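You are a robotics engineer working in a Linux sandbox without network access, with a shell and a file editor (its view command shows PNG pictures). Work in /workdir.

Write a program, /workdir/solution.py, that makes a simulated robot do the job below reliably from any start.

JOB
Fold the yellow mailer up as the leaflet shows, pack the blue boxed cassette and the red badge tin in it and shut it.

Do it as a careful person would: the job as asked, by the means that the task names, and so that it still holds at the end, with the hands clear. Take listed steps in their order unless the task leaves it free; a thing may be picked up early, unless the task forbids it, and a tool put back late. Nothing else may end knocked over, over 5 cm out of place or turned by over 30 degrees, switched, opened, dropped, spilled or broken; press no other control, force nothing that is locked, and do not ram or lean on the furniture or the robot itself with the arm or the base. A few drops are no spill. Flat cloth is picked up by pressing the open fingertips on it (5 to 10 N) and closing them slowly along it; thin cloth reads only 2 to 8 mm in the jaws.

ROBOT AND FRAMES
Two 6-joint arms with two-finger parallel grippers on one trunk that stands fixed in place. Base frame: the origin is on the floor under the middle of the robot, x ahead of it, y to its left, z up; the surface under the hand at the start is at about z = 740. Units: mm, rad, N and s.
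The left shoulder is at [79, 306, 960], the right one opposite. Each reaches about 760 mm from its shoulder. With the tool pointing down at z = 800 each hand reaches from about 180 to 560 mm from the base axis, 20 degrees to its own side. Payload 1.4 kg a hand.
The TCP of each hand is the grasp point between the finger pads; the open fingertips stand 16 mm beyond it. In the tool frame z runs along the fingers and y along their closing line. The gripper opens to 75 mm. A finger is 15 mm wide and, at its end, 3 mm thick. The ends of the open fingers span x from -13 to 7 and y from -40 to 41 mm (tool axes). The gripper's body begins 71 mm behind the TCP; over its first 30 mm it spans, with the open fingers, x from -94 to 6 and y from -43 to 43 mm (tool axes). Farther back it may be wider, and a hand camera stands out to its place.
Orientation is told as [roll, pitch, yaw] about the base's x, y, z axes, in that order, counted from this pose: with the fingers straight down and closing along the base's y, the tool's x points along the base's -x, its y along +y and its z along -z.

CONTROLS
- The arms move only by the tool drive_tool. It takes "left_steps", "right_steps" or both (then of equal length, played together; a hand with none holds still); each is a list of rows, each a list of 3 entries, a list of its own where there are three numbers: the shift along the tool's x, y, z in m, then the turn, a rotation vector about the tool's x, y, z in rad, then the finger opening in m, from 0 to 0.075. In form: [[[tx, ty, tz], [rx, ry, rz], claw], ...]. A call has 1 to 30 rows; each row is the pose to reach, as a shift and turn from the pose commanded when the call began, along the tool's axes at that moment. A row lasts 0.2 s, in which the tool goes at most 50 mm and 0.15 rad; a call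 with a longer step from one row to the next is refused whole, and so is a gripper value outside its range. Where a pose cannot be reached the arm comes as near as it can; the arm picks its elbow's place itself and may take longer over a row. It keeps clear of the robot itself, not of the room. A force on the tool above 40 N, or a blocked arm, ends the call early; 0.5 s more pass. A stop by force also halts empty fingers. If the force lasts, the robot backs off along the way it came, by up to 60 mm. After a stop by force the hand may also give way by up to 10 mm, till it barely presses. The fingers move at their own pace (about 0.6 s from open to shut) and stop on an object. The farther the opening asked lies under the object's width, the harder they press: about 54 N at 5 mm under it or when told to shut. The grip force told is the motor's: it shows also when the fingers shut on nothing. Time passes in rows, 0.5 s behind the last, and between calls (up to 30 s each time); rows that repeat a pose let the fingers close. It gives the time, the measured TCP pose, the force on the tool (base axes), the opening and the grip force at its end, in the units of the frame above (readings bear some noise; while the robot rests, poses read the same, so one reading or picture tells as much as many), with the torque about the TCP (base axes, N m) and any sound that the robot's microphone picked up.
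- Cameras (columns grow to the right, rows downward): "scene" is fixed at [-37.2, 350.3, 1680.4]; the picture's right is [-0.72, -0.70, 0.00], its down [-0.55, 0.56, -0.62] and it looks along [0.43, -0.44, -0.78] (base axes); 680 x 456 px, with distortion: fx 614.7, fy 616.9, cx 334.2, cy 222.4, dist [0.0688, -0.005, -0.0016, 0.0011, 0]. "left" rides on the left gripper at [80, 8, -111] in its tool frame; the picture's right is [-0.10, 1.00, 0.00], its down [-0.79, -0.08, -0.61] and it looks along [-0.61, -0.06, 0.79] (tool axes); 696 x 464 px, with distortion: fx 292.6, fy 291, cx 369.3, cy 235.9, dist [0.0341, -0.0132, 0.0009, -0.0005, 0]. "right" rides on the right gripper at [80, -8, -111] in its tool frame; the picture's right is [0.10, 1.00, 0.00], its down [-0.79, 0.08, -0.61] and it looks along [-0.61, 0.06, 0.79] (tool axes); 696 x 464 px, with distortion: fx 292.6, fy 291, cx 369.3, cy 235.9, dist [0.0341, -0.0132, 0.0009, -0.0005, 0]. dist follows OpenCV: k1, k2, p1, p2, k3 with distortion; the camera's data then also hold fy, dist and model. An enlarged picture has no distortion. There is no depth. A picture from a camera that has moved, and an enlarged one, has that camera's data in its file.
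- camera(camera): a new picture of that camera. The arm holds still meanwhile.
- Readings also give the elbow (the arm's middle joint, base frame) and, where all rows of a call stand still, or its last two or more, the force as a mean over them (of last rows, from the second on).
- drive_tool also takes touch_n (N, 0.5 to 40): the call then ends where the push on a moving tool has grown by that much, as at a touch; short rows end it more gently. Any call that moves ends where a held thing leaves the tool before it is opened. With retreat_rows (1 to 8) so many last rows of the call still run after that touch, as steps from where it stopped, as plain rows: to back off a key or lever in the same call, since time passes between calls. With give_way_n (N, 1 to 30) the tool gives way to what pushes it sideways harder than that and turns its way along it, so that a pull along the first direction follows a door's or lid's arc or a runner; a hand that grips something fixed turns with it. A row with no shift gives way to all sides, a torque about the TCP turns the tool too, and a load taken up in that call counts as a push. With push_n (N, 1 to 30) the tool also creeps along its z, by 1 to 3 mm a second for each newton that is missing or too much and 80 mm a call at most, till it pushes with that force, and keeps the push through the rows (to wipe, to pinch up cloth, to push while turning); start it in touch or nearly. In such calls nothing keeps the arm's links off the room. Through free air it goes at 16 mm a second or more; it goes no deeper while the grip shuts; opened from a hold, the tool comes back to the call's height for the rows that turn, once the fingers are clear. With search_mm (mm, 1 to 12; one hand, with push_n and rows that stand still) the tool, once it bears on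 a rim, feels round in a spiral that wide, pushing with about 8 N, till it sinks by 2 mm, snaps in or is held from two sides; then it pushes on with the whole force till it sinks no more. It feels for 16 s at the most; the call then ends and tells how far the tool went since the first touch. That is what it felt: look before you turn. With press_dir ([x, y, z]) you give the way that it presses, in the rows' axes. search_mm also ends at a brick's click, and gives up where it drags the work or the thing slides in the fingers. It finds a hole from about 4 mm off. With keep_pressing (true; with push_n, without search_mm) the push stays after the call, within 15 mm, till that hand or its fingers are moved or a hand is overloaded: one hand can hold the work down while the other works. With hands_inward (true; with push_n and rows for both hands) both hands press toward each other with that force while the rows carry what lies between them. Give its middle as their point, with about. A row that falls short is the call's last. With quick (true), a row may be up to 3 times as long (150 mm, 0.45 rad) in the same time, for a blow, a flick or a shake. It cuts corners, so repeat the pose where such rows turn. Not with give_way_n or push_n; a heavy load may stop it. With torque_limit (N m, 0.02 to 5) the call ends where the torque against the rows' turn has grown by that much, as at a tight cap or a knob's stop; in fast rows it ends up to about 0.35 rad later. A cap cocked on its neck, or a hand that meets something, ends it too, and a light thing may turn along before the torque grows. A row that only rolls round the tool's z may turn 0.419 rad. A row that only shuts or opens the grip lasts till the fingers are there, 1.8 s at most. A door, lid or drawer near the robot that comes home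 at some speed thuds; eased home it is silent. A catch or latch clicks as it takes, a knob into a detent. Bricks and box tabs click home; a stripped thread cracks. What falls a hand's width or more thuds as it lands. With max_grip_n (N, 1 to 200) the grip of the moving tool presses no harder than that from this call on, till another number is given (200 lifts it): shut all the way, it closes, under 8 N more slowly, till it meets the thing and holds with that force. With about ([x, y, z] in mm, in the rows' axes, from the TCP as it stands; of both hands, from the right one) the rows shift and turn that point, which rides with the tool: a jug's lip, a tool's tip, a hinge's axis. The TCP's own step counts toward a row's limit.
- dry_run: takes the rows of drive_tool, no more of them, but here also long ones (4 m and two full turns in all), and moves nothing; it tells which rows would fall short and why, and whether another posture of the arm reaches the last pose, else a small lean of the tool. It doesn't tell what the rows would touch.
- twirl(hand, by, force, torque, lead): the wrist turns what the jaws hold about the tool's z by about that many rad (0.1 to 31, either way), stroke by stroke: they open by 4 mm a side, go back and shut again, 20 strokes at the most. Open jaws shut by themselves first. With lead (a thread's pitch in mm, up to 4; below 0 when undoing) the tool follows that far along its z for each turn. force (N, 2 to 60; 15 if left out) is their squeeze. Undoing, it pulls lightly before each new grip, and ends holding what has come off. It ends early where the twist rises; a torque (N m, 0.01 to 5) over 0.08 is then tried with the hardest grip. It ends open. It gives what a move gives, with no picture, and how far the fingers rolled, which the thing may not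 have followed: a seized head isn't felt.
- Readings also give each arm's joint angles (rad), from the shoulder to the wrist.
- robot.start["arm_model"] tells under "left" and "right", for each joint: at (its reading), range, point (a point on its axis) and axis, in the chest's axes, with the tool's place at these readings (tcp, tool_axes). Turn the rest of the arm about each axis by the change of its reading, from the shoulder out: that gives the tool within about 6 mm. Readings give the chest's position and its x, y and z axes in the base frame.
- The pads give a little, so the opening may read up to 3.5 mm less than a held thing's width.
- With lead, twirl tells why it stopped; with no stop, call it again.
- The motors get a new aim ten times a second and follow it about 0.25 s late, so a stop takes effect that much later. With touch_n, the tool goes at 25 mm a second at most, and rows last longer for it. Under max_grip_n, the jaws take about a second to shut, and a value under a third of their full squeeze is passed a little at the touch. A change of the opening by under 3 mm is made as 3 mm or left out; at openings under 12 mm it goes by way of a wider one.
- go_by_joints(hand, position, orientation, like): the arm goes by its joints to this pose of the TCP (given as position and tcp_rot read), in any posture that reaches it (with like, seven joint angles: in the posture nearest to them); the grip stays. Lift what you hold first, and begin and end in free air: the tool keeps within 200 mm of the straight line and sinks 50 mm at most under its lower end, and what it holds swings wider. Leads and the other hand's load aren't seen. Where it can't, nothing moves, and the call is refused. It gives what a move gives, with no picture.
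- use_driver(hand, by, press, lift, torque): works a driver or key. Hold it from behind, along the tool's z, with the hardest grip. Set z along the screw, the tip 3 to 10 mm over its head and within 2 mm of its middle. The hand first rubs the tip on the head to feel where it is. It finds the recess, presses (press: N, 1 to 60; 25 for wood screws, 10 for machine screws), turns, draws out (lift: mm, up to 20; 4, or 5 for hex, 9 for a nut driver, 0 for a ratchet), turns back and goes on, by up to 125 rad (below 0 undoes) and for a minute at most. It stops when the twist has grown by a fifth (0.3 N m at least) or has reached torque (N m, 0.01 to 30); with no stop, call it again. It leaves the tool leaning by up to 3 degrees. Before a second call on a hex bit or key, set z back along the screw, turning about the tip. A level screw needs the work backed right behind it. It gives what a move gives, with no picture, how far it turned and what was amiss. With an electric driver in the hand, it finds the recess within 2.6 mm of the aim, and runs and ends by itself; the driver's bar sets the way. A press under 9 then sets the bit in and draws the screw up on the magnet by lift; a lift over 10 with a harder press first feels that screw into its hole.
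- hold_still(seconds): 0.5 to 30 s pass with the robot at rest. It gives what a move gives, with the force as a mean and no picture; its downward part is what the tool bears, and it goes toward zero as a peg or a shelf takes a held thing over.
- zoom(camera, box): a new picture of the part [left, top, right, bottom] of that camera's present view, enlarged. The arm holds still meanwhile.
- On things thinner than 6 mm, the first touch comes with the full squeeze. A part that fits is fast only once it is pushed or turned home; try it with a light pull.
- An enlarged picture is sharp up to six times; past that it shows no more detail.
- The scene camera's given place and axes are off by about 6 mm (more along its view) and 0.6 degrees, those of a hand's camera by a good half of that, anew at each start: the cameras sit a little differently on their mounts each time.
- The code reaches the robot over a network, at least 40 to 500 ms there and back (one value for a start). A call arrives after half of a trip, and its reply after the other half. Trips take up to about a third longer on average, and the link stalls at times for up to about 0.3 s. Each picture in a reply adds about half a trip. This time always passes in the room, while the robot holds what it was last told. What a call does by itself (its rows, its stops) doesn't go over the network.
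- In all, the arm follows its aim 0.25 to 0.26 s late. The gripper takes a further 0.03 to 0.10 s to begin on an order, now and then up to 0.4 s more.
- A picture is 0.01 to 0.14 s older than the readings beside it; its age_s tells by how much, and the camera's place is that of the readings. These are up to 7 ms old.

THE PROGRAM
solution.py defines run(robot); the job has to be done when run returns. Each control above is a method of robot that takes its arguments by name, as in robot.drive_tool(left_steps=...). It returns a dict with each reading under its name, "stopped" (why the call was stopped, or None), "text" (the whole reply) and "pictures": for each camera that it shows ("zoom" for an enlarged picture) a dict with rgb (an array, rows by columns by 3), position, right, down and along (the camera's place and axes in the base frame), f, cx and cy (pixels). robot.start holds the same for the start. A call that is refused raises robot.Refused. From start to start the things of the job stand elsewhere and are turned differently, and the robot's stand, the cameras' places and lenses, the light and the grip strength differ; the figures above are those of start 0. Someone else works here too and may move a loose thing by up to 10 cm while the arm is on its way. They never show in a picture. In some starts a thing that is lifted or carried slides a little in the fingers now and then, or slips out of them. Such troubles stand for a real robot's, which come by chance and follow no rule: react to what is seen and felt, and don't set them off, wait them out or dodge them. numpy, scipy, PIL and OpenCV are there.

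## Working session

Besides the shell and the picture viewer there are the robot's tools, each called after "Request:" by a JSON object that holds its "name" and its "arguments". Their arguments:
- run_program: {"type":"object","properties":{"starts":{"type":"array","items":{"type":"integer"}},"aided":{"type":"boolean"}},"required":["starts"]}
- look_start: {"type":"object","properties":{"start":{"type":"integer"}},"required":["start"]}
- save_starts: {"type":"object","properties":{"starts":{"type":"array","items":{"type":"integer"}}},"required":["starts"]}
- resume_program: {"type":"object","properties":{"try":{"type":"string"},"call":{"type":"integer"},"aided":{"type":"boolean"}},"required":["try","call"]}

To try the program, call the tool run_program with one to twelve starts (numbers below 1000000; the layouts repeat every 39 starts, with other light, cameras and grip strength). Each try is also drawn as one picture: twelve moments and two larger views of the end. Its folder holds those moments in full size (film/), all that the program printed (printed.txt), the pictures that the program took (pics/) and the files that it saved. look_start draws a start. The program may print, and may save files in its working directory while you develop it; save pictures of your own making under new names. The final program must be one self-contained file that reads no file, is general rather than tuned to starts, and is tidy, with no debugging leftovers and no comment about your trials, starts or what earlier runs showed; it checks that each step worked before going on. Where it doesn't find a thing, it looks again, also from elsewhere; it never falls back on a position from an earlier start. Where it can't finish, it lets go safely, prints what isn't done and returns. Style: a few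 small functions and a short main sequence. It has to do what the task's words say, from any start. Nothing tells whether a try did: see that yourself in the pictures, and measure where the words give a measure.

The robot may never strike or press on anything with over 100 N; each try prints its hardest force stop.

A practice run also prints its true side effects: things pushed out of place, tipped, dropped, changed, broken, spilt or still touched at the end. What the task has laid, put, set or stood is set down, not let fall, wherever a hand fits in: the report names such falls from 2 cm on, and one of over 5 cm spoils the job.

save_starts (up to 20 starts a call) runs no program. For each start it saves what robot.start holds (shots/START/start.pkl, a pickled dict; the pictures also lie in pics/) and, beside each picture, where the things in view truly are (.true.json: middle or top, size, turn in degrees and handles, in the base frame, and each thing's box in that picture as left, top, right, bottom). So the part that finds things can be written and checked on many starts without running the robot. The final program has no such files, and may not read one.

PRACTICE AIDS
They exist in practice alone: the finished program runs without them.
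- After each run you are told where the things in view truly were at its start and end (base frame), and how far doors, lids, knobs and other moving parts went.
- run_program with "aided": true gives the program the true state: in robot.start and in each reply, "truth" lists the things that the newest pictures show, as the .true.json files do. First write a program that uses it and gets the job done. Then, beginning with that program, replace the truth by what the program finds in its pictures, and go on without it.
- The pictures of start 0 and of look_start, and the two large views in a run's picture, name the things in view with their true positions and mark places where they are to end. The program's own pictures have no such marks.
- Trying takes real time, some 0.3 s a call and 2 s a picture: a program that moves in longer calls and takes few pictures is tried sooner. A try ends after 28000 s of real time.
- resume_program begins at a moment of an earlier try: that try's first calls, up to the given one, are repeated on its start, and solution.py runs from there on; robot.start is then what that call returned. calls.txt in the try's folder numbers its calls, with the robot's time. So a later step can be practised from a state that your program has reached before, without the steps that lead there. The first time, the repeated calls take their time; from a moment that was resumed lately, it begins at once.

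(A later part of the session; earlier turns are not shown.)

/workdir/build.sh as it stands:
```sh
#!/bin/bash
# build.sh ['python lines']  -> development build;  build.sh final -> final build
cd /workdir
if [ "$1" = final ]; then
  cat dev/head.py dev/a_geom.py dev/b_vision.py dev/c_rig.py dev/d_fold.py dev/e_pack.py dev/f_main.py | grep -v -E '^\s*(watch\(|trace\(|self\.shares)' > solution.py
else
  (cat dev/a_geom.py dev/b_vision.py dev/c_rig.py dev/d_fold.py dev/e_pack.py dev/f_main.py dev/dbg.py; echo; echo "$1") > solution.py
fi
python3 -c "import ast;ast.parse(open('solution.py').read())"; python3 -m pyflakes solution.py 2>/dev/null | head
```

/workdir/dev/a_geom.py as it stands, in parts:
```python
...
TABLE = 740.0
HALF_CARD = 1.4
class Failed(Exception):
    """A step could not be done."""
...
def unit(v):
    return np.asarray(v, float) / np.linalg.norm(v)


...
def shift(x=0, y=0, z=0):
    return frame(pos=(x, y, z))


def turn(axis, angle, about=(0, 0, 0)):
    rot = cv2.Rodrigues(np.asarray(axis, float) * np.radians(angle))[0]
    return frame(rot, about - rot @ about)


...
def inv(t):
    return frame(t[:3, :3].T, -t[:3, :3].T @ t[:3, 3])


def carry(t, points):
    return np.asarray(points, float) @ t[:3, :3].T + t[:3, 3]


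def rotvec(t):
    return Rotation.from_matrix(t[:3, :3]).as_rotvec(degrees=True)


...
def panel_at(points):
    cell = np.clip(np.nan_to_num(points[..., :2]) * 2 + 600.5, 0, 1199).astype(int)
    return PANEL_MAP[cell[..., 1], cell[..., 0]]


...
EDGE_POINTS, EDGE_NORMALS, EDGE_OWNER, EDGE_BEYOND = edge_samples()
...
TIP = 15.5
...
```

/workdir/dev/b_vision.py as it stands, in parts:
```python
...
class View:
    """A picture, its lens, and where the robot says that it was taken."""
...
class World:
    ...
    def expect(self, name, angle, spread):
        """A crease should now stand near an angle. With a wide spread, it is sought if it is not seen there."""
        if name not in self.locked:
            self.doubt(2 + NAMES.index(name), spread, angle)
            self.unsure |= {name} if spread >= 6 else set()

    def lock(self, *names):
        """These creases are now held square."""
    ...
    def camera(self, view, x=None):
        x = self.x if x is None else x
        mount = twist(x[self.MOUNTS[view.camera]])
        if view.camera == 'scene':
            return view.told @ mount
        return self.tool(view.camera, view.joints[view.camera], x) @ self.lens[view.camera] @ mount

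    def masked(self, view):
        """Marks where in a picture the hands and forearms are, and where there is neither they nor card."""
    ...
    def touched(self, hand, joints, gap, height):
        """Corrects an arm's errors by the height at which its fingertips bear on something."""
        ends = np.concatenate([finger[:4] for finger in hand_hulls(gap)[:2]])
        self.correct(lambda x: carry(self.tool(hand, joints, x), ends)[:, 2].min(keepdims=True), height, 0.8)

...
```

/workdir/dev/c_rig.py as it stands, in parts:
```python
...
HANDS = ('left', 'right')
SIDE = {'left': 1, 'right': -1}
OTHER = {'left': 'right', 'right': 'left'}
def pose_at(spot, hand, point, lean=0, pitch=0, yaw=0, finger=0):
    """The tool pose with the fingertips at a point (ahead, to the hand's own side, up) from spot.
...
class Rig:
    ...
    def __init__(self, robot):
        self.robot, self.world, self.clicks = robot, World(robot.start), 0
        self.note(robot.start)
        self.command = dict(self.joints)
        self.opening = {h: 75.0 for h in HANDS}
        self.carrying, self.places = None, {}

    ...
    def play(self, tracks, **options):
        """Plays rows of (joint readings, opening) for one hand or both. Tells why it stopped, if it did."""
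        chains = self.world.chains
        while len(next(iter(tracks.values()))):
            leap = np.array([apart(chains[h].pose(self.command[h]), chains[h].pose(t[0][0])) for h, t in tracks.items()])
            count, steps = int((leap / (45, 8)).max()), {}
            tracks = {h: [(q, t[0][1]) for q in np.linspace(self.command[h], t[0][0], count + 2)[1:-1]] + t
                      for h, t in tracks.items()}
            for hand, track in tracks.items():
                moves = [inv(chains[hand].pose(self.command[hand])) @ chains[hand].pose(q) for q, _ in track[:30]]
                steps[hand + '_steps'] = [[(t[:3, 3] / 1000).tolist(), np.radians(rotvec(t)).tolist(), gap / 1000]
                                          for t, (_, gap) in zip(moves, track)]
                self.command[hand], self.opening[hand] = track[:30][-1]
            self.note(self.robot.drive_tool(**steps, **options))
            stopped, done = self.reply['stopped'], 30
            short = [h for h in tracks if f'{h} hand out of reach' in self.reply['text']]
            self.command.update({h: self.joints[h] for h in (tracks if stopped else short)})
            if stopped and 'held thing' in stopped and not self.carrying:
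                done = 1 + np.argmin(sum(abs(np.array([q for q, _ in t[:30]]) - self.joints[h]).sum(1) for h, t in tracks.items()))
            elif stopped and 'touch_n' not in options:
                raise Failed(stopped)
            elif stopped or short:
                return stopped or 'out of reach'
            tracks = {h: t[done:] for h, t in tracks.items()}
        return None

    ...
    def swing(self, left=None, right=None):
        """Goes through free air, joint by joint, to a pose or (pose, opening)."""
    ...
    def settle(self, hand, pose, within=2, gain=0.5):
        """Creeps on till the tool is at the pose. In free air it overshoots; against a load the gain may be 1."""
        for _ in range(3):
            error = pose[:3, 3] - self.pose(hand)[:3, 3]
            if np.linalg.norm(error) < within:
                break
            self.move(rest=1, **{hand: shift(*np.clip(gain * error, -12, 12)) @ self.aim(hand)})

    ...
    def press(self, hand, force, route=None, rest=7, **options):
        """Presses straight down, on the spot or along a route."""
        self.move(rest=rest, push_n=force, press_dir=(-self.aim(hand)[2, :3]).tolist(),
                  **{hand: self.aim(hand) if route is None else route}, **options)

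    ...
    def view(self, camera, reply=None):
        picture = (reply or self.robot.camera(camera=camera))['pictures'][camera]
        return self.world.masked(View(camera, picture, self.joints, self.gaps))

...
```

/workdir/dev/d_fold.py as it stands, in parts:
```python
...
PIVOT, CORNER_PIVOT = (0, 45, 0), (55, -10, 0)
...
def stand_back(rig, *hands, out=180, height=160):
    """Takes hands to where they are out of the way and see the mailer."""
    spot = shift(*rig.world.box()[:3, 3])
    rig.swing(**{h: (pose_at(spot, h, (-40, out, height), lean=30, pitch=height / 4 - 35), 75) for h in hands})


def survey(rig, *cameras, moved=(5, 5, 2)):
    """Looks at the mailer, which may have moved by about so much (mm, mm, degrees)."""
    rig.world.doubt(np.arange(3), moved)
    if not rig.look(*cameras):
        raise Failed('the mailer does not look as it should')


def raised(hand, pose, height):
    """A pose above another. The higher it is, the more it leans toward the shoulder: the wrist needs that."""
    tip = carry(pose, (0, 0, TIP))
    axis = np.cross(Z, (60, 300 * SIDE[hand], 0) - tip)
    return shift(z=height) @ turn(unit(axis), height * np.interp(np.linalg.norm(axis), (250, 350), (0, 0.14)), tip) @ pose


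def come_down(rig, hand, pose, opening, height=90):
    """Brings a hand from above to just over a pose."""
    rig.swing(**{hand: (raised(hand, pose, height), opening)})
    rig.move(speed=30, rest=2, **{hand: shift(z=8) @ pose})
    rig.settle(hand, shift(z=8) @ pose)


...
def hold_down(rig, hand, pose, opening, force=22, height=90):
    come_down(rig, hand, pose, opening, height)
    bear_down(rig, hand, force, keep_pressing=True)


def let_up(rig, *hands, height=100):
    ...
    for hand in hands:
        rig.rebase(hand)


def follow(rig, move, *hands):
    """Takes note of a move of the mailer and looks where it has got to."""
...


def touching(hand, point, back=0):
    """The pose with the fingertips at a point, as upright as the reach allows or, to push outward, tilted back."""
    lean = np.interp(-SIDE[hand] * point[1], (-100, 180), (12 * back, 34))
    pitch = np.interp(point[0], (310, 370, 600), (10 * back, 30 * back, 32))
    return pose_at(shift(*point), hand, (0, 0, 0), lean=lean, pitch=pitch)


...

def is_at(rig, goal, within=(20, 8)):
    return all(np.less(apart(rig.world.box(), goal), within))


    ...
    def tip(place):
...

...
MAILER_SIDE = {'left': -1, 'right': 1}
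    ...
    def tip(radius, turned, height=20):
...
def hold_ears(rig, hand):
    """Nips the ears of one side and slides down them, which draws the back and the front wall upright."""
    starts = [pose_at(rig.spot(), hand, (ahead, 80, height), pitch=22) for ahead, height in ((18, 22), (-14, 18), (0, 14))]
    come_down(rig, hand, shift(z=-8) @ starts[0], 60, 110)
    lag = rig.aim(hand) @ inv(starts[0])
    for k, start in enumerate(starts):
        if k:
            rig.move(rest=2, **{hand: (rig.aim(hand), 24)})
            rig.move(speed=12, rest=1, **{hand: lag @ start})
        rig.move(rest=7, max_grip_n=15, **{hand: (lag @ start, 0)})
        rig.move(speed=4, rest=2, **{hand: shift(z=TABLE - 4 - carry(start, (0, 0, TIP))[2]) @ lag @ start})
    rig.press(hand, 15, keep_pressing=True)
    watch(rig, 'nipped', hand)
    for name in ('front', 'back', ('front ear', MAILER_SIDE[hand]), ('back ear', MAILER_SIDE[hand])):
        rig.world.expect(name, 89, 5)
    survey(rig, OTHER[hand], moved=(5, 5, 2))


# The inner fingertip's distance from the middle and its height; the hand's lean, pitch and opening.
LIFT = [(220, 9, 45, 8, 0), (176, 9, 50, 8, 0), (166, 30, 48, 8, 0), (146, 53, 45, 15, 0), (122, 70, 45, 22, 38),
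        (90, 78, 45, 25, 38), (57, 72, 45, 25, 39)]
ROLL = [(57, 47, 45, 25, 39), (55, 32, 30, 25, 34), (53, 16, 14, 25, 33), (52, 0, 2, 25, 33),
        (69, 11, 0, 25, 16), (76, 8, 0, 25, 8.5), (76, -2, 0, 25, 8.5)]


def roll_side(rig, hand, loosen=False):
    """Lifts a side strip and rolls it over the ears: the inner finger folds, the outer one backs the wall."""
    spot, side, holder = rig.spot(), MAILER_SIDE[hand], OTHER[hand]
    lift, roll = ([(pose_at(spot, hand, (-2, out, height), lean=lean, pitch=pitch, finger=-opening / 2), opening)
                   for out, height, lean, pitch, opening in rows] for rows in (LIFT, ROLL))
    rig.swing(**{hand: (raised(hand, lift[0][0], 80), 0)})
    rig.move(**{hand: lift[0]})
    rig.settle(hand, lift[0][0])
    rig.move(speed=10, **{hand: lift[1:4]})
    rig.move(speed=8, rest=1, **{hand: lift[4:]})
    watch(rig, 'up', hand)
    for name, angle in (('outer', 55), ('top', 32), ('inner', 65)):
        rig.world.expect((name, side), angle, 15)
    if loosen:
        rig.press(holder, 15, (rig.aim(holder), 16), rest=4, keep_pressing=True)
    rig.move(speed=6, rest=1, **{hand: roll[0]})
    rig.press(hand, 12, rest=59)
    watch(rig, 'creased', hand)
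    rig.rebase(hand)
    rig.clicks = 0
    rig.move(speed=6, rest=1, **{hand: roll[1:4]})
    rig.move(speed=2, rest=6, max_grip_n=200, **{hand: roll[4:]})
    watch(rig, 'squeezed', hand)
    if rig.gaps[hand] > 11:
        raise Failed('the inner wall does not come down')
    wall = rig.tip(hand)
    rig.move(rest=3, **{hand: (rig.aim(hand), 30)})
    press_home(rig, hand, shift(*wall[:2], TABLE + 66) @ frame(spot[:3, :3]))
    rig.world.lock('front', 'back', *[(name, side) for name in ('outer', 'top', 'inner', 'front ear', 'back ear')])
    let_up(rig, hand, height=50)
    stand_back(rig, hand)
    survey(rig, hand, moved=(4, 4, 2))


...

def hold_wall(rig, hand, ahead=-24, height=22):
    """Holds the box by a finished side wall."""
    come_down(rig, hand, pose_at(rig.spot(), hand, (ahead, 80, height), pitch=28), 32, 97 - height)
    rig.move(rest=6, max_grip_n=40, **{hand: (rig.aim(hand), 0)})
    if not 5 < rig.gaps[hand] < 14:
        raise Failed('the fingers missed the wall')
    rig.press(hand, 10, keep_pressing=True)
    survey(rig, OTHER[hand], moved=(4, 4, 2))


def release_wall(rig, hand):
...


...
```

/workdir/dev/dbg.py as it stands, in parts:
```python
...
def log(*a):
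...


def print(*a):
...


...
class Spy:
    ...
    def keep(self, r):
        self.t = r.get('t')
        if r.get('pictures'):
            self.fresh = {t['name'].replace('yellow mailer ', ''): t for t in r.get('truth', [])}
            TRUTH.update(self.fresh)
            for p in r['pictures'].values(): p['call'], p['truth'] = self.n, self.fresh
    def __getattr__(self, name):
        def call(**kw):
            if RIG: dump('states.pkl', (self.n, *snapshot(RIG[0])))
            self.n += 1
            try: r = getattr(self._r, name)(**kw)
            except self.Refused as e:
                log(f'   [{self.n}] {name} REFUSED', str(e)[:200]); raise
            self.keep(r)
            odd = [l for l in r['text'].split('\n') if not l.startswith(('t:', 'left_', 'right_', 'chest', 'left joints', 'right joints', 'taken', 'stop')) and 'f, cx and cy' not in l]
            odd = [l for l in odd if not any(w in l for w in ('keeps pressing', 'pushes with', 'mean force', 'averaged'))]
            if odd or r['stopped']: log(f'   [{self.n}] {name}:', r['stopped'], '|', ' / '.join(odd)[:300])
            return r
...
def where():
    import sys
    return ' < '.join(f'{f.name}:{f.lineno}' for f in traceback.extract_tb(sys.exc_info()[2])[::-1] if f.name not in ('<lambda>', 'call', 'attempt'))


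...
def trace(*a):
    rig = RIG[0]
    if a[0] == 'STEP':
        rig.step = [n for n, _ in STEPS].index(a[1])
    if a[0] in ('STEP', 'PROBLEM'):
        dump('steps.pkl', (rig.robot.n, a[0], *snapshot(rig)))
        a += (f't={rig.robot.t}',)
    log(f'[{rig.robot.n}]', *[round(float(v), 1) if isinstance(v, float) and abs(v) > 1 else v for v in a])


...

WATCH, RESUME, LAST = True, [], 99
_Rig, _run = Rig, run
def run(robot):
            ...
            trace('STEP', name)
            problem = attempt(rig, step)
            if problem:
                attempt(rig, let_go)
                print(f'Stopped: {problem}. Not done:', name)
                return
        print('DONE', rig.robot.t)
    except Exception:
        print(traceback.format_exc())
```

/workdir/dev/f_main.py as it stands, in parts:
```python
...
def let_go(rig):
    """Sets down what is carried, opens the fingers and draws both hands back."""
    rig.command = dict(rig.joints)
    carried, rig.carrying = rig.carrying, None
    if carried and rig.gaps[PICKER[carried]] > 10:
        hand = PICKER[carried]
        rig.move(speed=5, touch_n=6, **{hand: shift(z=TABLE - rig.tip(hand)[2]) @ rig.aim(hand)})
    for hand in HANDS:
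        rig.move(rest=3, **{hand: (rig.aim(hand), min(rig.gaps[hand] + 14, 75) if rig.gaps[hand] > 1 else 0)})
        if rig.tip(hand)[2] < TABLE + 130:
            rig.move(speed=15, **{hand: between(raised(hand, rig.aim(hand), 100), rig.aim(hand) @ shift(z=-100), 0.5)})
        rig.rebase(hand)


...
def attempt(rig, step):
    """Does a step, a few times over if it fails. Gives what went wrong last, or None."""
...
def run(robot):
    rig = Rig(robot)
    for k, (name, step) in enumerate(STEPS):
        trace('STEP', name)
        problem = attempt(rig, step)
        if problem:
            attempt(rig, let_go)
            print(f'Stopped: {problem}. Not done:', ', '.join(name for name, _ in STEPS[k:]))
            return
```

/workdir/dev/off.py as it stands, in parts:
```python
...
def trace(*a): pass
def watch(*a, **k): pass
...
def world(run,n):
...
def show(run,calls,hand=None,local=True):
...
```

```bash
cd /workdir; python3 - <<'EOF'
s=open('dev/d_fold.py').read()
a=s.index("def touching(hand"); b=s.index("def is_at(")
s=s[:a]+'''def touching(hand, point):
    """The pose with the fingertips at a point, as upright as the reach allows."""
    lean = np.interp(-SIDE[hand] * point[1], (-100, 180), (0, 34))
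    return pose_at(shift(*point), hand, (0, 0, 0), lean=lean, pitch=np.interp(point[0], (370, 600), (0, 32)))


def shove(rig, hand, force, points, **options):
    """Slides pressed fingertips through points, and then eases their sideways pull."""
    aim = carry(rig.aim(hand), (1.5, 0, TIP))
    for point in [*points, points[-1], points[-1]]:
        to_go = (point - rig.tip(hand)) * (1, 1, 0)
        if np.linalg.norm(to_go) > 6:
            aim = np.maximum(aim + to_go, (300, -600, 0))
            rig.press(hand, force, touching(hand, aim), rest=1, speed=20)
    rig.press(hand, 6, touching(hand, np.r_[rig.tip(hand)[:2], aim[2]]), rest=1, **options)


def plan_turn(box, pivot, by, hand):
    """Where on the blank's rim a fingertip pulls it farthest about the pivot, and by how much."""
    rim, side = (EDGE_BEYOND < 0) & (EDGE_OWNER > 0), SIDE[hand]
    points = carry(box, EDGE_POINTS[rim] + 4 * EDGE_NORMALS[rim]) - HALF_CARD * Z
    radii = np.linalg.norm(points - pivot, axis=1)
    outward = (points - pivot) / radii[:, None]
    ways = side * np.cross(Z, outward)
    squareness = -np.sum(ways * (EDGE_NORMALS[rim] @ box[:3, :3].T), 1)

    def on_card(ahead, out):
        return panel_at(carry(inv(box), points + ahead * ways + out * outward)) >= 0
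    usable = (radii > 110) & (squareness > 0.33)
    for out in (-8, 0, 8):
        usable &= ~on_card(-14, out) & np.any([on_card(ahead, out) for ahead in (8, 16, 24, 32, 40)], 0)
    angles = np.linspace(0, by, 19)
    x, y, _ = np.array([carry(turn(Z, a, pivot), points) for a in angles]).T
    within = (x > max(310, pivot[0] - 90)) & (side * (y - pivot[1]) > 55) & (np.hypot(x - 60, y - 300 * side) < 560)
    steps = within.cumprod(1).sum(1) * usable
    best = np.argmax((steps - 1).clip(0) * (radii + 300) * squareness)
    if steps[best] < 2:
        raise Failed('no edge of the blank can be reached')
    return points[best], radii[best], angles[steps[best] - 1]


def turn_blank(rig, hand, by):
    """Turns the flat blank about the other hand's fingertips by pulling on its rim."""
    pivot = rig.tip(OTHER[hand])
    point, radius, by = plan_turn(rig.world.box(), pivot, by, hand)

    def place(angle, lead):
        return carry(turn(Z, angle + SIDE[hand] * np.degrees(lead / radius), pivot), point)
    come_down(rig, hand, touching(hand, place(0, -14)), 0, 70)
    rig.press(hand, 6)
    rig.world.touched(hand, rig.joints[hand], 0, TABLE - 0.3)
    trace('turn', by, 'at', carry(inv(rig.world.box()), point))
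    shove(rig, hand, 6, [place(a, 9) for a in np.linspace(0, by, 2 + int(abs(by) / 18))[1:]])
    let_up(rig, hand, height=70)
    return turn(Z, by, pivot)


def drag_blank(rig, hand, by):
    shove(rig, hand, 10, [rig.tip(hand) + by + 5 * unit(by)], keep_pressing=True)
    return shift(*by)


def slide_blank(rig, goal):
    """Brings the flat blank to a place: one hand drags it and is the pivot about which the other turns it."""
    holder = None
    for _ in range(18):
        now = rig.world.box()
        by = rotvec(goal @ inv(now))[2]
        pivot = carry(now, CORNER_PIVOT if by < -105 else PIVOT)
        off = carry(goal, PIVOT) - pivot
        distance = np.linalg.norm(off)
        if distance < 18 and abs(by) < 7:
            return let_up(rig, holder) if holder else None
        hand = 'left' if by <= -7 or distance > 90 else 'right' if by >= 7 else holder or 'left'
        if hand == holder and np.linalg.norm((rig.tip(hand) - pivot)[:2]) < 40:
            move = drag_blank(rig, hand, off) if distance >= 18 else turn_blank(rig, OTHER[hand], by)
            follow(rig, move, OTHER[hand])
            continue
        if holder:
            let_up(rig, holder, height=70)
        stand_back(rig, OTHER[hand])
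        hold_down(rig, hand, touching(hand, pivot), 0, 7, 70)
        survey(rig, OTHER[hand])
        holder = hand
    raise Failed('the blank does not follow the fingers')


'''+s[b:]
a=s.index("# The inner fingertip's distance"); b=s.index("def hold_wall(")
s=s[:a]+'''# The inner fingertip's distance from the middle and its height; the hand's lean, pitch and opening.
LIFT = [(220, 9, 45, 8, 0), (176, 9, 50, 8, 0), (166, 30, 48, 8, 0), (146, 53, 45, 15, 0), (122, 70, 45, 22, 38),
        (90, 78, 45, 25, 38), (57, 72, 45, 25, 39)]
ROLL = [(57, 47, 45, 25, 39), (55, 32, 30, 28, 34), (53, 20, 14, 34, 33), (52, 14, 2, 40, 33),
        (69, 16, 0, 40, 16), (76, 16, 0, 40, 0)]


def roll_side(rig, hand, loosen=False):
    """Lifts a side strip and rolls it over the ears: the inner finger folds, the outer one backs the wall."""
    spot, side, holder = rig.spot(), MAILER_SIDE[hand], OTHER[hand]
    lift, roll = ([(pose_at(spot, hand, (max(1.4 * pitch - 37, -2), out, height), lean=lean, pitch=pitch,
                            finger=-max(opening, 8) / 2), opening)
                   for out, height, lean, pitch, opening in rows] for rows in (LIFT, ROLL))
    rig.swing(**{hand: (raised(hand, lift[0][0], 80), 0)})
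    rig.move(**{hand: lift[0]})
    rig.settle(hand, lift[0][0])
    rig.move(speed=10, **{hand: lift[1:4]})
    rig.move(speed=8, rest=1, **{hand: lift[4:]})
    watch(rig, 'up', hand)
    for name, angle in (('outer', 52), ('top', 32), ('inner', 80)):
        rig.world.expect((name, side), angle, 15)
    if loosen:
        rig.press(holder, 15, (rig.aim(holder), 16), rest=4, keep_pressing=True)
    rig.clicks = 0
    rig.move(speed=6, rest=1, **{hand: roll[:4]})
    watch(rig, 'rolled', hand)
    rig.move(speed=2, rest=6, max_grip_n=10, **{hand: roll[4:]})
    watch(rig, 'squeezed', hand)
    if rig.gaps[hand] > 13:
        raise Failed('the inner wall does not come down')
    for force in (12, 20, 28):
        if rig.clicks < 2:
            rig.press(hand, force, rest=10)
            watch(rig, f'pressed {rig.clicks}', hand)
    if rig.clicks < 2:
        raise Failed('the tabs do not click into their slots')
    rig.world.lock('front', 'back', *[(name, side) for name in ('outer', 'top', 'inner', 'front ear', 'back ear')])
    release_wall(rig, hand)
    survey(rig, hand, moved=(4, 4, 2))


'''+s[b:]
open('dev/d_fold.py','w').write(s)
EOF
cat > /tmp/t8.py <<'EOF'
exec(open('/workdir/dev/off.py').read())
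for gx,gy in ((330,-110),(330,-180),(420,-110),(400,-130)):
  out=[]
  for yaw in range(-180,180,12):
    goal=shift(gx,gy,741.4)@turn(Z,-90); P=carry(goal,PIVOT); y=yaw; n=0
    while n<12:
        by=(-90-y+180)%360-180
        if abs(by)<7: break
        pv=CORNER_PIVOT if by<-105 else PIVOT
        box=shift(*P)@turn(Z,y)@shift(*-np.array(pv,float))
        try: p,r,a=plan_turn(box,P,by,'left' if by>0 else 'right')
        except Failed: n=f'X{y:.0f}'; break
        y+=0.7*a; n+=1
    out.append(f'{yaw}:{n}')
  print(gx,gy,' '.join(out))
EOF
python3 /tmp/t8.py; ./build.sh "RESUME=[('056_start1',368)]; LAST=10"
```

```text
330 -110 -180:3 -168:3 -156:3 -144:2 -132:2 -120:2 -108:1 -96:0 -84:0 -72:1 -60:2 -48:2 -36:2 -24:2 -12:3 0:3 12:3 24:4 36:4 48:5 60:5 72:5 84:5 96:X141 108:X139 120:X143 132:X143 144:X144 156:X156 168:X168
330 -180 -180:X-180 -168:3 -156:3 -144:3 -132:3 -120:2 -108:1 -96:0 -84:0 -72:1 -60:2 -48:2 -36:2 -24:2 -12:3 0:3 12:3 24:4 36:4 48:5 60:5 72:5 84:5 96:X141 108:X139 120:X143 132:X143 144:X144 156:X156 168:X168
420 -110 -180:X-180 -168:X-168 -156:3 -144:3 -132:2 -120:2 -108:1 -96:0 -84:0 -72:1 -60:2 -48:2 -36:2 -24:3 -12:3 0:3 12:X12 24:4 36:4 48:4 60:X8 72:5 84:5 96:X152 108:X150 120:X148 132:X152 144:X149 156:X156 168:X168
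400 -130 -180:X-180 -168:X-168 -156:3 -144:3 -132:2 -120:2 -108:1 -96:0 -84:0 -72:1 -60:2 -48:2 -36:2 -24:2 -12:3 0:3 12:3 24:4 36:4 48:4 60:4 72:5 84:5 96:X152 108:X150 120:X148 132:X152 144:X149 156:X156 168:X168
```

Request:
{"name": "resume_program", "arguments": {"try": "056_start1", "call": 368, "aided": true}}

```text
start 1: the program ran to its end; ended at 871 s after 105 calls; force stops 3, the hardest at 52 N; side effects: none; picture: runs/057_start1/film.png
truly, at the start (base frame, mm): yellow mailer middle [380.0, -99.0, 741.0], turned -87.0 degrees; blue boxed cassette middle [346.0, 243.0, 783.0], turned -89.0 degrees; yellow mailer inside top [384.0, -98.0, 743.0], turned -87.0 degrees; red badge tin middle [313.0, -359.0, 749.0], turned 164.0 degrees; yellow mailer left front ear middle [290.0, 0.0, 741.0], turned to -0.0 degrees (shut 90.0, open 0.0); yellow mailer left wall top middle [371.0, 49.0, 741.0], turned to 0.0 degrees (shut 90.0, open 0.0); yellow mailer left inner wall middle [369.0, 82.0, 741.0], turned to 0.0 degrees (shut 90.0, open 0.0); yellow mailer left outer wall middle [373.0, 15.0, 741.0], turned to -0.0 degrees (shut 90.0, open 0.0); yellow mailer right front ear middle [303.0, -207.0, 741.0], turned to -0.0 degrees (shut 90.0, open 0.0); yellow mailer right outer wall middle [387.0, -213.0, 741.0], turned to -0.0 degrees (shut 90.0, open 0.0); yellow mailer right wall top middle [389.0, -246.0, 741.0], turned to 0.0 degrees (shut 90.0, open 0.0); yellow mailer front wall middle [296.0, -104.0, 741.0], turned to 0.0 degrees (shut 90.0, open 0.0); yellow mailer right inner wall middle [391.0, -280.0, 741.0], turned to 0.0 degrees (shut 90.0, open 0.0); yellow mailer left back ear middle [456.0, 10.0, 741.0], turned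 to 0.0 degrees (shut 90.0, open 0.0); yellow mailer right back ear middle [469.0, -197.0, 741.0], turned to 0.0 degrees (shut 90.0, open 0.0); cassette stand middle [346.0, 243.0, 750.0], turned -89.0 degrees
truly, at the end (base frame, mm): yellow mailer middle [391.0, -161.0, 741.0], turned -91.0 degrees; blue boxed cassette middle [346.0, 243.0, 783.0], turned -89.0 degrees; yellow mailer inside top [395.0, -161.0, 743.0], turned -91.0 degrees; yellow mailer right wall top middle [390.0, -241.0, 803.0], turned to 82.5 degrees (shut 90.0, open 0.0); yellow mailer right front ear middle [358.0, -240.0, 772.0], turned to 89.5 degrees (shut 90.0, open 0.0); yellow mailer right inner wall middle [390.0, -237.0, 773.0], turned to 96.7 degrees (shut 90.0, open 0.0); yellow mailer right outer wall middle [389.0, -244.0, 772.0], turned to 89.6 degrees (shut 90.0, open 0.0); yellow mailer left front ear middle [362.0, -81.0, 772.0], turned to 91.1 degrees (shut 90.0, open 0.0); yellow mailer left back ear middle [424.0, -82.0, 771.0], turned to 91.0 degrees (shut 90.0, open 0.0); yellow mailer right back ear middle [421.0, -242.0, 771.0], turned to 89.5 degrees (shut 90.0, open 0.0); yellow mailer left lid wing middle [477.0, -68.0, 848.0], turned to -1.0 degrees (shut 90.0, open 0.0); yellow mailer front wall middle [336.0, -160.0, 772.0], turned to 87.7 degrees (shut 90.0, open 0.0); yellow mailer right lid wing middle [472.0, -257.0, 848.0], turned to 1.0 degrees (shut 90.0, open 0.0); yellow mailer left outer wall middle [394.0, -47.0, 742.0], turned to 0.2 degrees (shut 90.0, open 0.0); yellow mailer left wall top middle [395.0, -13.0, 742.0], turned to 0.0 degrees (shut 90.0, open 0.0); yellow mailer lid middle [474.0, -163.0, 848.0], turned to -28.7 degrees (shut 90.0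, open 0.0)
truly, parts that move: yellow mailer left front ear turns from 90 (shut) to 0 (open) degrees: -0 at the start, -21.8 to 152.8 on the way, 91.1 at the end; yellow mailer left wall top turns from 90 (shut) to 0 (open) degrees: 0 at the start, -0.1 to 5.7 on the way, 0 at the end; yellow mailer left inner wall turns from 90 (shut) to 0 (open) degrees: 0 at the start, -0.1 to 57.4 on the way, 23.2 at the end; yellow mailer left outer wall turns from 90 (shut) to 0 (open) degrees: -0 at the start, -0.1 to 2 on the way, 0.2 at the end; yellow mailer right front ear turns from 90 (shut) to 0 (open) degrees: -0 at the start, -21.8 to 161.2 on the way, 89.5 at the end; yellow mailer right outer wall turns from 90 (shut) to 0 (open) degrees: -0 at the start, -0.1 to 90.5 on the way, 89.6 at the end; yellow mailer right wall top turns from 90 (shut) to 0 (open) degrees: 0 at the start, -1 to 83.6 on the way, 82.5 at the end; yellow mailer front wall turns from 90 (shut) to 0 (open) degrees: 0 at the start, 0 to 144.2 on the way, 87.7 at the end
Stopped: stopped in row 11 (right hand): the force on the tool passed its limit at 47 N (the readings are from after the stop); the commanded pose is now the measured one. Not done: rolling the right wall
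```

```bash
cd /workdir; ./lg 057:1 . 180 | head -50
```

```text
resumed 056_start1 368 STEP 0.6
[368] STEP rolling the right wall t=672.4
[385] nipped l tips [3 78 9 3 80 9] lead [-9 -0 -14] F [-6 6 17] gap 2.6 front=87 back=93
[386] look r [86] 0s box [388 -165 -93] err [-7 8 1] front 87/87 back 92/93
[394] up r tips [3 -80 51 1 -52 81] lead [-4 -5 -8] F [-0 -2 5] gap 40.0 outR=83 topR=6 innR=71
[397] rolled r tips [15 -75 13 14 -42 16] lead [4 -10 -1] F [0 2 3] gap 33.6 feR=90 beR=90 outR=90 topR=10 innR=140
[399] squeezed r tips [18 -83 15 17 -61 16] lead [1 -8 0] F [3 1 -4] gap 21.4 feR=90 beR=90 outR=90 innR=131
[399] PROBLEM the inner wall does not come down roll_side:1168 < roll_right:1199 t=None
[408] look lr [86] 0s box [384 -159 -92] err [-4 5 1] back 83 outR 53/52 topR 35/27! innR 71/80!
 [415] drive_tool: stopped in row 1 (left hand): the force on the tool passed its limit at 45 N (the readings are from after the stop); the commanded pose is now the measured one |
[415] PROBLEM stopped in row 1 (left hand): the force on the tool passed its limit at 45 N (the readings are from after the stop); the commanded pose is now the measured one play:7
[423] look lr [90] 0s box [384 -155 -92] err [-6 7 1] feR 96/89! topR 35/27! innR 72/79!
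 [429] drive_tool: stopped in row 1 (left hand): the force on the tool passed its limit at 52 N (the readings are from after the stop); the commanded pose is now the measured one |
[429] PROBLEM stopped in row 1 (left hand): the force on the tool passed its limit at 52 N (the readings are from after the stop); the commanded pose is now the measured one play:7
[437] look lr [90] 0s box [387 -153 -92] err [-6 6 1] feR 96/89! topR 34/27! innR 73/79!
[453] nipped l tips [1 79 5 1 81 5] lead [-2 1 -14] F [-2 1 17] gap 2.6 front=92 back=92 topR=27 innR=79
[454] look r [86] 0s box [385 -151 -93] err [-6 6 1] front 92/92 back 93/92 topR 34/27!
[460] up r tips [-4 -88 43 -4 -60 69] lead [2 3 2] F [0 -5 1] gap 38.4 feR=89 outR=86 topR=26 innR=79
 [462] drive_tool: stopped in row 11 (right hand): the held thing left the tool; the commanded pose is now the measured one | 
[464] rolled r tips [11 -85 10 10 -52 11] lead [8 -0 3] F [-2 -1 3] gap 33.0 front=86 back=88 feR=89 outR=89 topR=37 innR=117
[466] squeezed r tips [13 -85 12 13 -75 12] lead [6 0 4] F [3 1 -2] gap 9.6 front=86 back=88 feR=90 outR=90 topR=57 innR=122
 [467] drive_tool: stopped in row 11 (right hand): the force on the tool passed its limit at 47 N (the readings are from after the stop); the commanded pose is now the measured one
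[467] PROBLEM stopped in row 11 (right hand): the force on the tool passed its limit at 47 N (the readings are from after the stop); the commanded pose is now the measured one play
Stopped: stopped in row 11 (right hand): the force on the tool passed its limit at 47 N (the readings are from after the stop); the commanded pose is now the measured one. Not done
```

```bash
cd /workdir; grep -E "^ *\[46[7-9]|^ *\[47" runs/057_start1/log.txt | cut -c150-330; cat > /tmp/sh.py <<'EOF'
exec(open('/workdir/dev/off.py').read())
run,a,b=sys.argv[1],int(sys.argv[2]),int(sys.argv[3])
import io,contextlib,re
o=io.StringIO()
with contextlib.redirect_stdout(o): show(run,range(a,b+1),(sys.argv[4] if len(sys.argv)>4 and sys.argv[4] in HANDS else None),'abs' not in sys.argv)
t=re.sub(r'\[ +','[',o.getvalue()); t=re.sub(r' +',' ',t); t=re.sub(r'(\d)\.([] ])',r'\1\2',t).replace('-0 ','0 ').replace('-0]','0]')
print('\n'.join(l[:130] for l in t.split('\n')))
EOF
python3 /tmp/sh.py 057:1 369 384; python3 /tmp/sh.py 057:1 409 415; python3 /tmp/sh.py 057:1 464 470
```

```text
nded pose is now the measured one | heard: click, click
se is now the measured one play:701 < _p:1753 < move:723 < press:759 < roll_side:1171 < roll_right:1199 t=860.1
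369 l tips [-6 55 126 -4 114 115] lead [23 -5 3] [0 -4 2] F [-5 7 -1] 
370 l tips [27 49 25 26 109 25] lead [-8 1 -3] [0 2 -1] F [-8 9 1] 
371 l tips [20 53 19 20 113 19] lead [-6 -2 2] [-1 1 -1] F [5 -7 -1] 
372 l tips [21 51 20 20 111 21] lead [-7 -2 2] [0 1 -1] F [-1 4 -2] 
373 l tips [20 50 21 19 110 21] lead [-8 -1 2] [-1 1 -1] F [0 0 -2] 
374 l tips [22 78 23 22 81 24] lead [-9 -1 0] [0 1 -1] F [6 -7 0] 
375 l tips [24 78 10 24 80 10] lead [-12 0 -14] [0 2 -1] F [-6 2 18] 
376 l tips [25 67 5 24 91 6] lead [-12 0 -10] [0 2 -1] F [-4 4 13] 
377 l tips [-8 68 15 -9 93 16] lead [-11 -2 4] [-1 2 -1] F [6 -9 -2] 
378 l tips [-11 80 16 -11 82 16] lead [-8 -2 3] [-1 1 -1] F [2 -3 2] 
379 l tips [-10 79 5 -10 82 5] lead [-10 -1 -10] [-1 2 -1] F [-7 8 18] 
380 l tips [-9 72 5 -10 96 6] lead [-10 -5 -10] [-2 2 -1] F [0 0 18] 
381 l tips [6 67 17 5 90 17] lead [-11 0 -2] [0 2 -2] F [-6 7 0] 
382 l tips [5 77 17 5 80 17] lead [-11 0 -2] [0 2 -1] F [-6 8 0] 
383 l tips [3 78 8 3 81 8] lead [-8 -1 -13] [-1 2 -1] F [-6 3 20] 
384 l tips [3 78 9 3 80 9] lead [-9 0 -14] [-1 2 -1] F [-6 6 17] 15 

409 l tips [9 51 129 12 110 117] lead [8 0 1] [0 -1 1] F [-4 7 0] 
410 l tips [19 48 24 19 109 24] lead [-1 1 -2] [1 0 0] F [-7 9 1] 
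411 l tips [19 49 24 19 109 23] lead [-2 2 -2] [0 0 0] F [-2 3 2] 
412 l tips [17 50 22 17 110 22] lead [0 1 -2] [0 0 0] F [2 -3 1] 
413 l tips [18 78 22 18 81 22] lead [-1 2 -2] [0 0 0] F [-7 8 1] 
414 l tips [16 79 7 16 82 7] lead [1 1 -15] [0 0 0] F [-8 5 22] 
415 l tips [19 67 8 19 88 8] lead [0 0 0] [0 0 0] F [0 0 1] raised

465 r tips [13 -85 12 13 -75 12] lead [6 0 4] [0 -1 0] F [3 1 -2] 
467 r tips [17 -86 6 17 -77 6] lead [0 0 0] [0 0 0] F [-6 0 17] 12 raised
468 l tips [4 63 8 4 93 8] lead [0 0 0] [0 0 0] F [-1 0 4] 
469 l tips [-15 62 100 -15 91 97] lead [-1 1 5] [0 0 1] F [5 -7 -1] 
```

```bash
cd /workdir; python3 - <<'EOF'
s=open('dev/d_fold.py').read()
s=s.replace("""    rig.move(speed=2, rest=6, max_grip_n=10, **{hand: roll[4:]})
    watch(rig, 'squeezed', hand)
    if rig.gaps[hand] > 13:
        raise Failed('the inner wall does not come down')
    for force in (12, 20, 28):
""","""    rig.move(speed=3, rest=8, max_grip_n=200, **{hand: roll[4:]})
    watch(rig, 'squeezed', hand)
    if rig.gaps[hand] > 12:
        raise Failed('the inner wall does not come down')
    rig.move(speed=3, rest=3, max_grip_n=12, **{hand: shift(z=-14) @ rig.aim(hand)})
    watch(rig, f'eased {rig.clicks}', hand)
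    for force in (12, 20, 28):
""")
s=s.replace("""        if k:
            rig.move(rest=2, **{hand: (rig.aim(hand), 24)})
""","""        if k:
            rig.move(rest=2, **{hand: [shift(z=10) @ rig.aim(hand), (shift(z=10) @ rig.aim(hand), 24)]})
""")
open('dev/d_fold.py','w').write(s)
s=open('dev/c_rig.py').read()
s=s.replace("elif stopped and 'touch_n' not in options:","elif stopped and not {'touch_n', 'push_n'} & set(options):")
open('dev/c_rig.py','w').write(s)
s=open('dev/dbg.py').read()
s=s.replace("""            if odd or r['stopped']: log(f'   [{self.n}] {name}:', r['stopped'], '|', ' / '.join(odd)[:300])""","""            st = str(r['stopped'] or '').replace('stopped in ', '').replace('; the commanded pose is now the measured one', '').replace('(the readings are from after the stop)', '').replace('the force on the tool passed its limit at', 'FORCE')
            if odd or (st and 'held thing' not in st): log(f'   [{self.n}]', st, '|', ' / '.join(odd)[:300])""")
s=s.replace("if f.name not in ('<lambda>', 'call', 'attempt'))","if f.name not in ('<lambda>', 'call', 'attempt', 'play', '_p', 'move'))")
s=s.replace("""    log(f'[{rig.robot.n}]', *[round""","""    if a[0] == 'PROBLEM': a = (a[0], a[1][:60], *a[2:])
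    log(f'[{rig.robot.n}]', *[round""")
s=s.replace("self.t = r.get('t')","self.t = r.get('t') or getattr(self, 't', 0) if 't' in self.__dict__ else 0")
open('dev/dbg.py','w').write(s)
EOF
./build.sh "RESUME=[('056_start1',368)]"
```

```text
(no output)
```

Request:
{"name": "resume_program", "arguments": {"try": "056_start1", "call": 368, "aided": true}}

```text
start 1: the program ran to its end; ended at 863 s after 93 calls; force stops 3, the hardest at 56 N; side effects: none; picture: runs/058_start1/film.png
truly, at the start (base frame, mm): yellow mailer middle [380.0, -99.0, 741.0], turned -87.0 degrees; blue boxed cassette middle [346.0, 243.0, 783.0], turned -89.0 degrees; yellow mailer inside top [384.0, -98.0, 743.0], turned -87.0 degrees; red badge tin middle [313.0, -359.0, 749.0], turned 164.0 degrees; yellow mailer left front ear middle [290.0, 0.0, 741.0], turned to -0.0 degrees (shut 90.0, open 0.0); yellow mailer left wall top middle [371.0, 49.0, 741.0], turned to 0.0 degrees (shut 90.0, open 0.0); yellow mailer left inner wall middle [369.0, 82.0, 741.0], turned to 0.0 degrees (shut 90.0, open 0.0); yellow mailer left outer wall middle [373.0, 15.0, 741.0], turned to -0.0 degrees (shut 90.0, open 0.0); yellow mailer right front ear middle [303.0, -207.0, 741.0], turned to -0.0 degrees (shut 90.0, open 0.0); yellow mailer right outer wall middle [387.0, -213.0, 741.0], turned to -0.0 degrees (shut 90.0, open 0.0); yellow mailer right wall top middle [389.0, -246.0, 741.0], turned to 0.0 degrees (shut 90.0, open 0.0); yellow mailer front wall middle [296.0, -104.0, 741.0], turned to 0.0 degrees (shut 90.0, open 0.0); yellow mailer right inner wall middle [391.0, -280.0, 741.0], turned to 0.0 degrees (shut 90.0, open 0.0); yellow mailer left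 back ear middle [456.0, 10.0, 741.0], turned to 0.0 degrees (shut 90.0, open 0.0); yellow mailer right back ear middle [469.0, -197.0, 741.0], turned to 0.0 degrees (shut 90.0, open 0.0); cassette stand middle [346.0, 243.0, 750.0], turned -89.0 degrees
truly, at the end (base frame, mm): yellow mailer middle [374.0, -190.0, 787.0], turned -102.0 degrees; blue boxed cassette middle [346.0, 243.0, 783.0], turned -89.0 degrees; yellow mailer left front ear middle [399.0, -111.0, 836.0], turned to 83.4 degrees (shut 90.0, open 0.0); yellow mailer right inner wall middle [408.0, -313.0, 824.0], turned to 60.8 degrees (shut 90.0, open 0.0); yellow mailer front wall middle [367.0, -189.0, 854.0], turned to 79.1 degrees (shut 90.0, open 0.0); yellow mailer right wall top middle [383.0, -325.0, 809.0], turned to 26.7 degrees (shut 90.0, open 0.0); yellow mailer right front ear middle [366.0, -271.0, 835.0], turned to 88.6 degrees (shut 90.0, open 0.0); yellow mailer left outer wall middle [398.0, -78.0, 788.0], turned to 0.9 degrees (shut 90.0, open 0.0); yellow mailer right outer wall middle [368.0, -298.0, 797.0], turned to 41.1 degrees (shut 90.0, open 0.0); yellow mailer left wall top middle [405.0, -45.0, 789.0], turned to -0.1 degrees (shut 90.0, open 0.0); yellow mailer left inner wall middle [422.0, -18.0, 795.0], turned to 23.3 degrees (shut 90.0, open 0.0); yellow mailer left back ear middle [438.0, -122.0, 774.0], turned to 91.4 degrees (shut 90.0, open 0.0); yellow mailer right back ear middle [405.0, -278.0, 773.0], turned to 89.4 degrees (shut 90.0, open 0.0); yellow mailer right lid wing middle [490.0, -311.0, 751.0], turned to 1.0 degrees (shut 90.0, open 0.0); yellow mailer back wall middle [430.0, -202.0, 751.0], turned to 76.3 degrees (shut 90.0, open 0.0); yellow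 mailer left lid wing middle [529.0, -126.0, 752.0], turned to 0.0 degrees (shut 90.0, open 0.0)
truly, parts that move: yellow mailer left front ear turns from 90 (shut) to 0 (open) degrees: -0 at the start, -0 to 91.7 on the way, 83.4 at the end; yellow mailer left wall top turns from 90 (shut) to 0 (open) degrees: 0 at the start, -0.1 to 0 on the way, -0.1 at the end; yellow mailer left inner wall turns from 90 (shut) to 0 (open) degrees: 0 at the start, 0 to 23.6 on the way, 23.3 at the end; yellow mailer left outer wall turns from 90 (shut) to 0 (open) degrees: -0 at the start, -0 to 2 on the way, 0.9 at the end; yellow mailer right front ear turns from 90 (shut) to 0 (open) degrees: -0 at the start, -0 to 96.6 on the way, 88.6 at the end; yellow mailer right outer wall turns from 90 (shut) to 0 (open) degrees: -0 at the start, -0 to 90.5 on the way, 41.1 at the end; yellow mailer right wall top turns from 90 (shut) to 0 (open) degrees: 0 at the start, -0.1 to 60.6 on the way, 26.7 at the end; yellow mailer front wall turns from 90 (shut) to 0 (open) degrees: 0 at the start, 0 to 92.7 on the way, 79.1 at the end
Stopped: the mailer is not to be seen. Not done: rolling the right wall
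```

```bash
cd /workdir; ./lg 058:1 . 180 | head -110
```

```text
resumed 056_start1 368 STEP 0.6
[368] STEP rolling the right wall t=0
[385] nipped l tips [4 78 7 4 80 7] lead [-10 0 -12] F [-7 7 16] gap 2.6 front=93 back=93
[386] look r [85] 0s box [392 -165 -94] err [-7 8 1] front 93/93 back 92/93
[394] up r tips [4 -81 52 2 -53 81] lead [-5 -4 -8] F [1 -2 3] gap 40.0 outR=81 topR=7 innR=72
[397] rolled r tips [16 -75 13 15 -43 16] lead [4 -9 -1] F [-0 2 3] gap 32.0 front=86 beR=90 outR=90 topR=13 innR=139
[399] squeezed r tips [15 -81 14 15 -73 14] lead [4 -3 2] F [4 3 -8] gap 8.3 front=87 beR=90 outR=90 topR=57 innR=122
[401] eased 0 r tips [20 -82 6 20 -73 6] lead [-1 -3 -4] F [-7 -0 14] gap 9.0 front=87 beR=90 outR=90 topR=60 innR=119
 [402] row 10 (right hand): FORCE 43 N | 
[403] pressed 0 r tips [22 -81 6 22 -72 6] lead [0 0 0] F [-5 0 14] gap 9.0 front=87 beR=90 outR=90 topR=61 innR=119
 [404] row 3 (right hand): FORCE 46 N | 
[405] pressed 0 r tips [22 -81 6 22 -72 6] lead [0 0 0] F [-5 -1 11] gap 9.0 front=87 beR=90 outR=90 innR=119
 [406] row 3 (right hand): FORCE 56 N | 
[407] pressed 0 r tips [23 -81 6 23 -72 6] lead [0 0 0] F [-1 1 10] gap 9.0 front=87 beR=90 outR=90 innR=119
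[407] PROBLEM the tabs do not click into their slots roll_side:1176 < roll_right:1201 t=742.9
[416] look lr NOT FOUND [15, 14, 15, 12] 2s box [392 -165 -94] err [18 25 8] TILT 58 front 93/79! beR 97/89! outR 52/41! topR 32/27 innR 80/61!
[417] look lr NOT FOUND [21, 20, 16, 15] 2s box [452 -215 -272] err [78 -25 -170] TILT 58 front 93/79! beR 97/89! outR 52/41! topR 32/27 innR 80/61!
[420] look lr NOT FOUND [12, 13, 18, 14] 2s box [452 -215 -272] err [78 -25 -170] TILT 58 front 93/79! back 92/76! beR 97/89! outR 52/41! topR 32/27 innR 80/61!
[421] look lr NOT FOUND [11, 12, 11, 12] 2s box [427 -210 -327] err [53 -20 135] TILT 58 front 93/79! back 92/76! beR 97/89! outR 52/41! topR 32/27 innR 80/61!
[424] look lr NOT FOUND [12, 18, 21, 20] 2s box [427 -210 -327] err [53 -20 135] TILT 58 front 93/79! back 92/76! beR 97/89! outR 52/41! topR 32/27 innR 80/61!
[425] look lr NOT FOUND [21, 20, 14, 21] 2s box [442 -220 -274] err [68 -30 -172] TILT 58 front 93/79! back 92/76! beR 97/89! outR 52/41! topR 32/27 innR 80/61!
[425] PROBLEM the mailer is not to be seen find_mailer:1518 t=777.9
[432] look lr NOT FOUND [22, 21, 13, 14] 2s box [442 -220 -274] err [68 -30 -172] TILT 58 front 93/79! beR 97/89! outR 52/41! topR 32/27 innR 80/61!
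[433] look lr NOT FOUND [13, 14, 13, 14] 2s box [462 -220 -274] err [88 -30 -172] TILT 58 front 93/79! beR 97/89! outR 52/41! topR 32/27 innR 80/61!
[436] look lr NOT FOUND [14, 14, 12, 16] 2s box [462 -220 -274] err [88 -30 -172] TILT 58 front 93/79! back 92/76! outR 52/41! topR 32/27 innR 80/61!
[437] look lr NOT FOUND [12, 13, 11, 15] 2s box [432 -210 -332] err [58 -20 130] TILT 58 front 93/79! back 92/76! outR 52/41! topR 32/27 innR 80/61!
[440] look lr NOT FOUND [22, 14, 20, 21] 2s box [432 -210 -332] err [58 -20 130] TILT 58 front 93/79! back 92/76! beR 97/89! outR 52/41! topR 32/27 innR 80/61!
[441] look lr NOT FOUND [13, 16, 13, 20] 2s box [442 -220 -274] err [68 -30 -172] TILT 58 front 93/79! back 92/76! beR 97/89! outR 52/41! topR 32/27 innR 80/61!
[441] PROBLEM the mailer is not to be seen find_mailer:1518 t=813.1
[448] look lr NOT FOUND [23, 21, 11, 15] 2s box [442 -220 -274] err [68 -30 -172] TILT 58 front 93/79! beR 97/89! outR 52/41! topR 32/27 innR 80/61!
[449] look lr NOT FOUND [12, 13, 12, 13] 3s box [462 -220 -274] err [88 -30 -172] TILT 58 front 93/79! beR 97/89! outR 52/41! topR 32/27 innR 80/61!
[452] look lr NOT FOUND [12, 15, 15, 19] 2s box [462 -220 -274] err [88 -30 -172] TILT 58 front 93/79! back 92/76! outR 52/41! topR 32/27 innR 80/61!
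[453] look lr NOT FOUND [10, 12, 10, 17] 2s box [432 -215 -329] err [58 -25 133] TILT 58 front 93/79! back 92/76! outR 52/41! topR 32/27 innR 80/61!
[456] look lr NOT FOUND [19, 15, 18, 23] 2s box [432 -215 -329] err [58 -25 133] TILT 58 front 93/79! back 92/76! beR 97/89! outR 52/41! topR 32/27 innR 80/61!
[457] look lr NOT FOUND [14, 16, 14, 14] 2s box [442 -220 -274] err [68 -30 -172] TILT 58 front 93/79! back 92/76! beR 97/89! outR 52/41! topR 32/27 innR 80/61!
[457] PROBLEM the mailer is not to be seen find_mailer:1518 t=848.3
Stopped: the mailer is not to be seen. Not done: rolling the right wall
```

```bash
cd /workdir; python3 - <<'EOF'
s=open('dev/d_fold.py').read()
a=s.index("ROLL = ["); b=s.index("def roll_side")
s=s[:a]+'''ROLL = [(57, 47, 45, 25, 39), (55, 32, 30, 30, 34), (53, 22, 14, 38, 33), (52, 17, 2, 46, 33),
        (69, 18, 0, 46, 16), (76, 18, 0, 46, 0)]


'''+s[b:]
a=s.index("    rig.move(speed=3, rest=3, max_grip_n=12"); b=s.index("    if rig.clicks < 2:\n        raise")
s=s[:a]+'''    rig.move(rest=4, **{hand: (rig.aim(hand), 10.5)})
    watch(rig, f'eased {rig.clicks}', hand)
    for _ in range(6):
        if rig.clicks < 2 and not rig.move(speed=2, rest=2, touch_n=30, **{hand: shift(z=-6) @ rig.aim(hand)}):
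            watch(rig, f'pressed {rig.clicks}', hand)
'''+s[b:]
open('dev/d_fold.py','w').write(s)
s=open('dev/c_rig.py').read()
s=s.replace("self.carrying, self.places = None, {}","self.carrying, self.holder, self.places = None, None, {}")
s=s.replace("""        \"\"\"Presses straight down, on the spot or along a route.\"\"\"
""","""        \"\"\"Presses straight down, on the spot or along a route.\"\"\"
        self.holder = hand if options.get('keep_pressing') else self.holder
""")
s=s.replace("""        picture = (reply or self.robot.camera(camera=camera))['pictures'][camera]
        return self.world.masked(View(camera, picture, self.joints, self.gaps))""","""        reply = reply or self.robot.camera(camera=camera)
        self.clicks += str(reply.get('heard')).count('click')
        return self.world.masked(View(camera, reply['pictures'][camera], self.joints, self.gaps))""")
open('dev/c_rig.py','w').write(s)
s=open('dev/f_main.py').read()
s=s.replace("""    for hand in HANDS:
        rig.move(rest=3, **{hand: (rig.aim(hand), min(rig.gaps[hand] + 14, 75) if rig.gaps[hand] > 1 else 0)})""","""    for hand in sorted(HANDS, key=lambda hand: hand == rig.holder):
        rig.move(rest=3, **{hand: (rig.aim(hand), min(rig.gaps[hand] + 22, 75) if rig.gaps[hand] > 1 else 0)})""")
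open('dev/f_main.py','w').write(s)
s=open('dev/dbg.py').read()
s=s.replace("""        self.t = r.get('t') or getattr(self, 't', 0) if 't' in self.__dict__ else 0""","""        self.t = r.get('t') or self.__dict__.get('t', 0)""")
s=s.replace("""            problem = attempt(rig, step)
""","""            problem = attempt(rig, step) if not ONCE else step(rig)
""").replace("WATCH, RESUME, LAST = True, [], 99","WATCH, RESUME, LAST, ONCE = True, [], 99, False").replace("print(traceback.format_exc())","print(traceback.format_exc()[-300:])")
open('dev/dbg.py','w').write(s)
EOF
./build.sh "RESUME=[('056_start1',368)]; ONCE=True"
```

```text
(no output)
```

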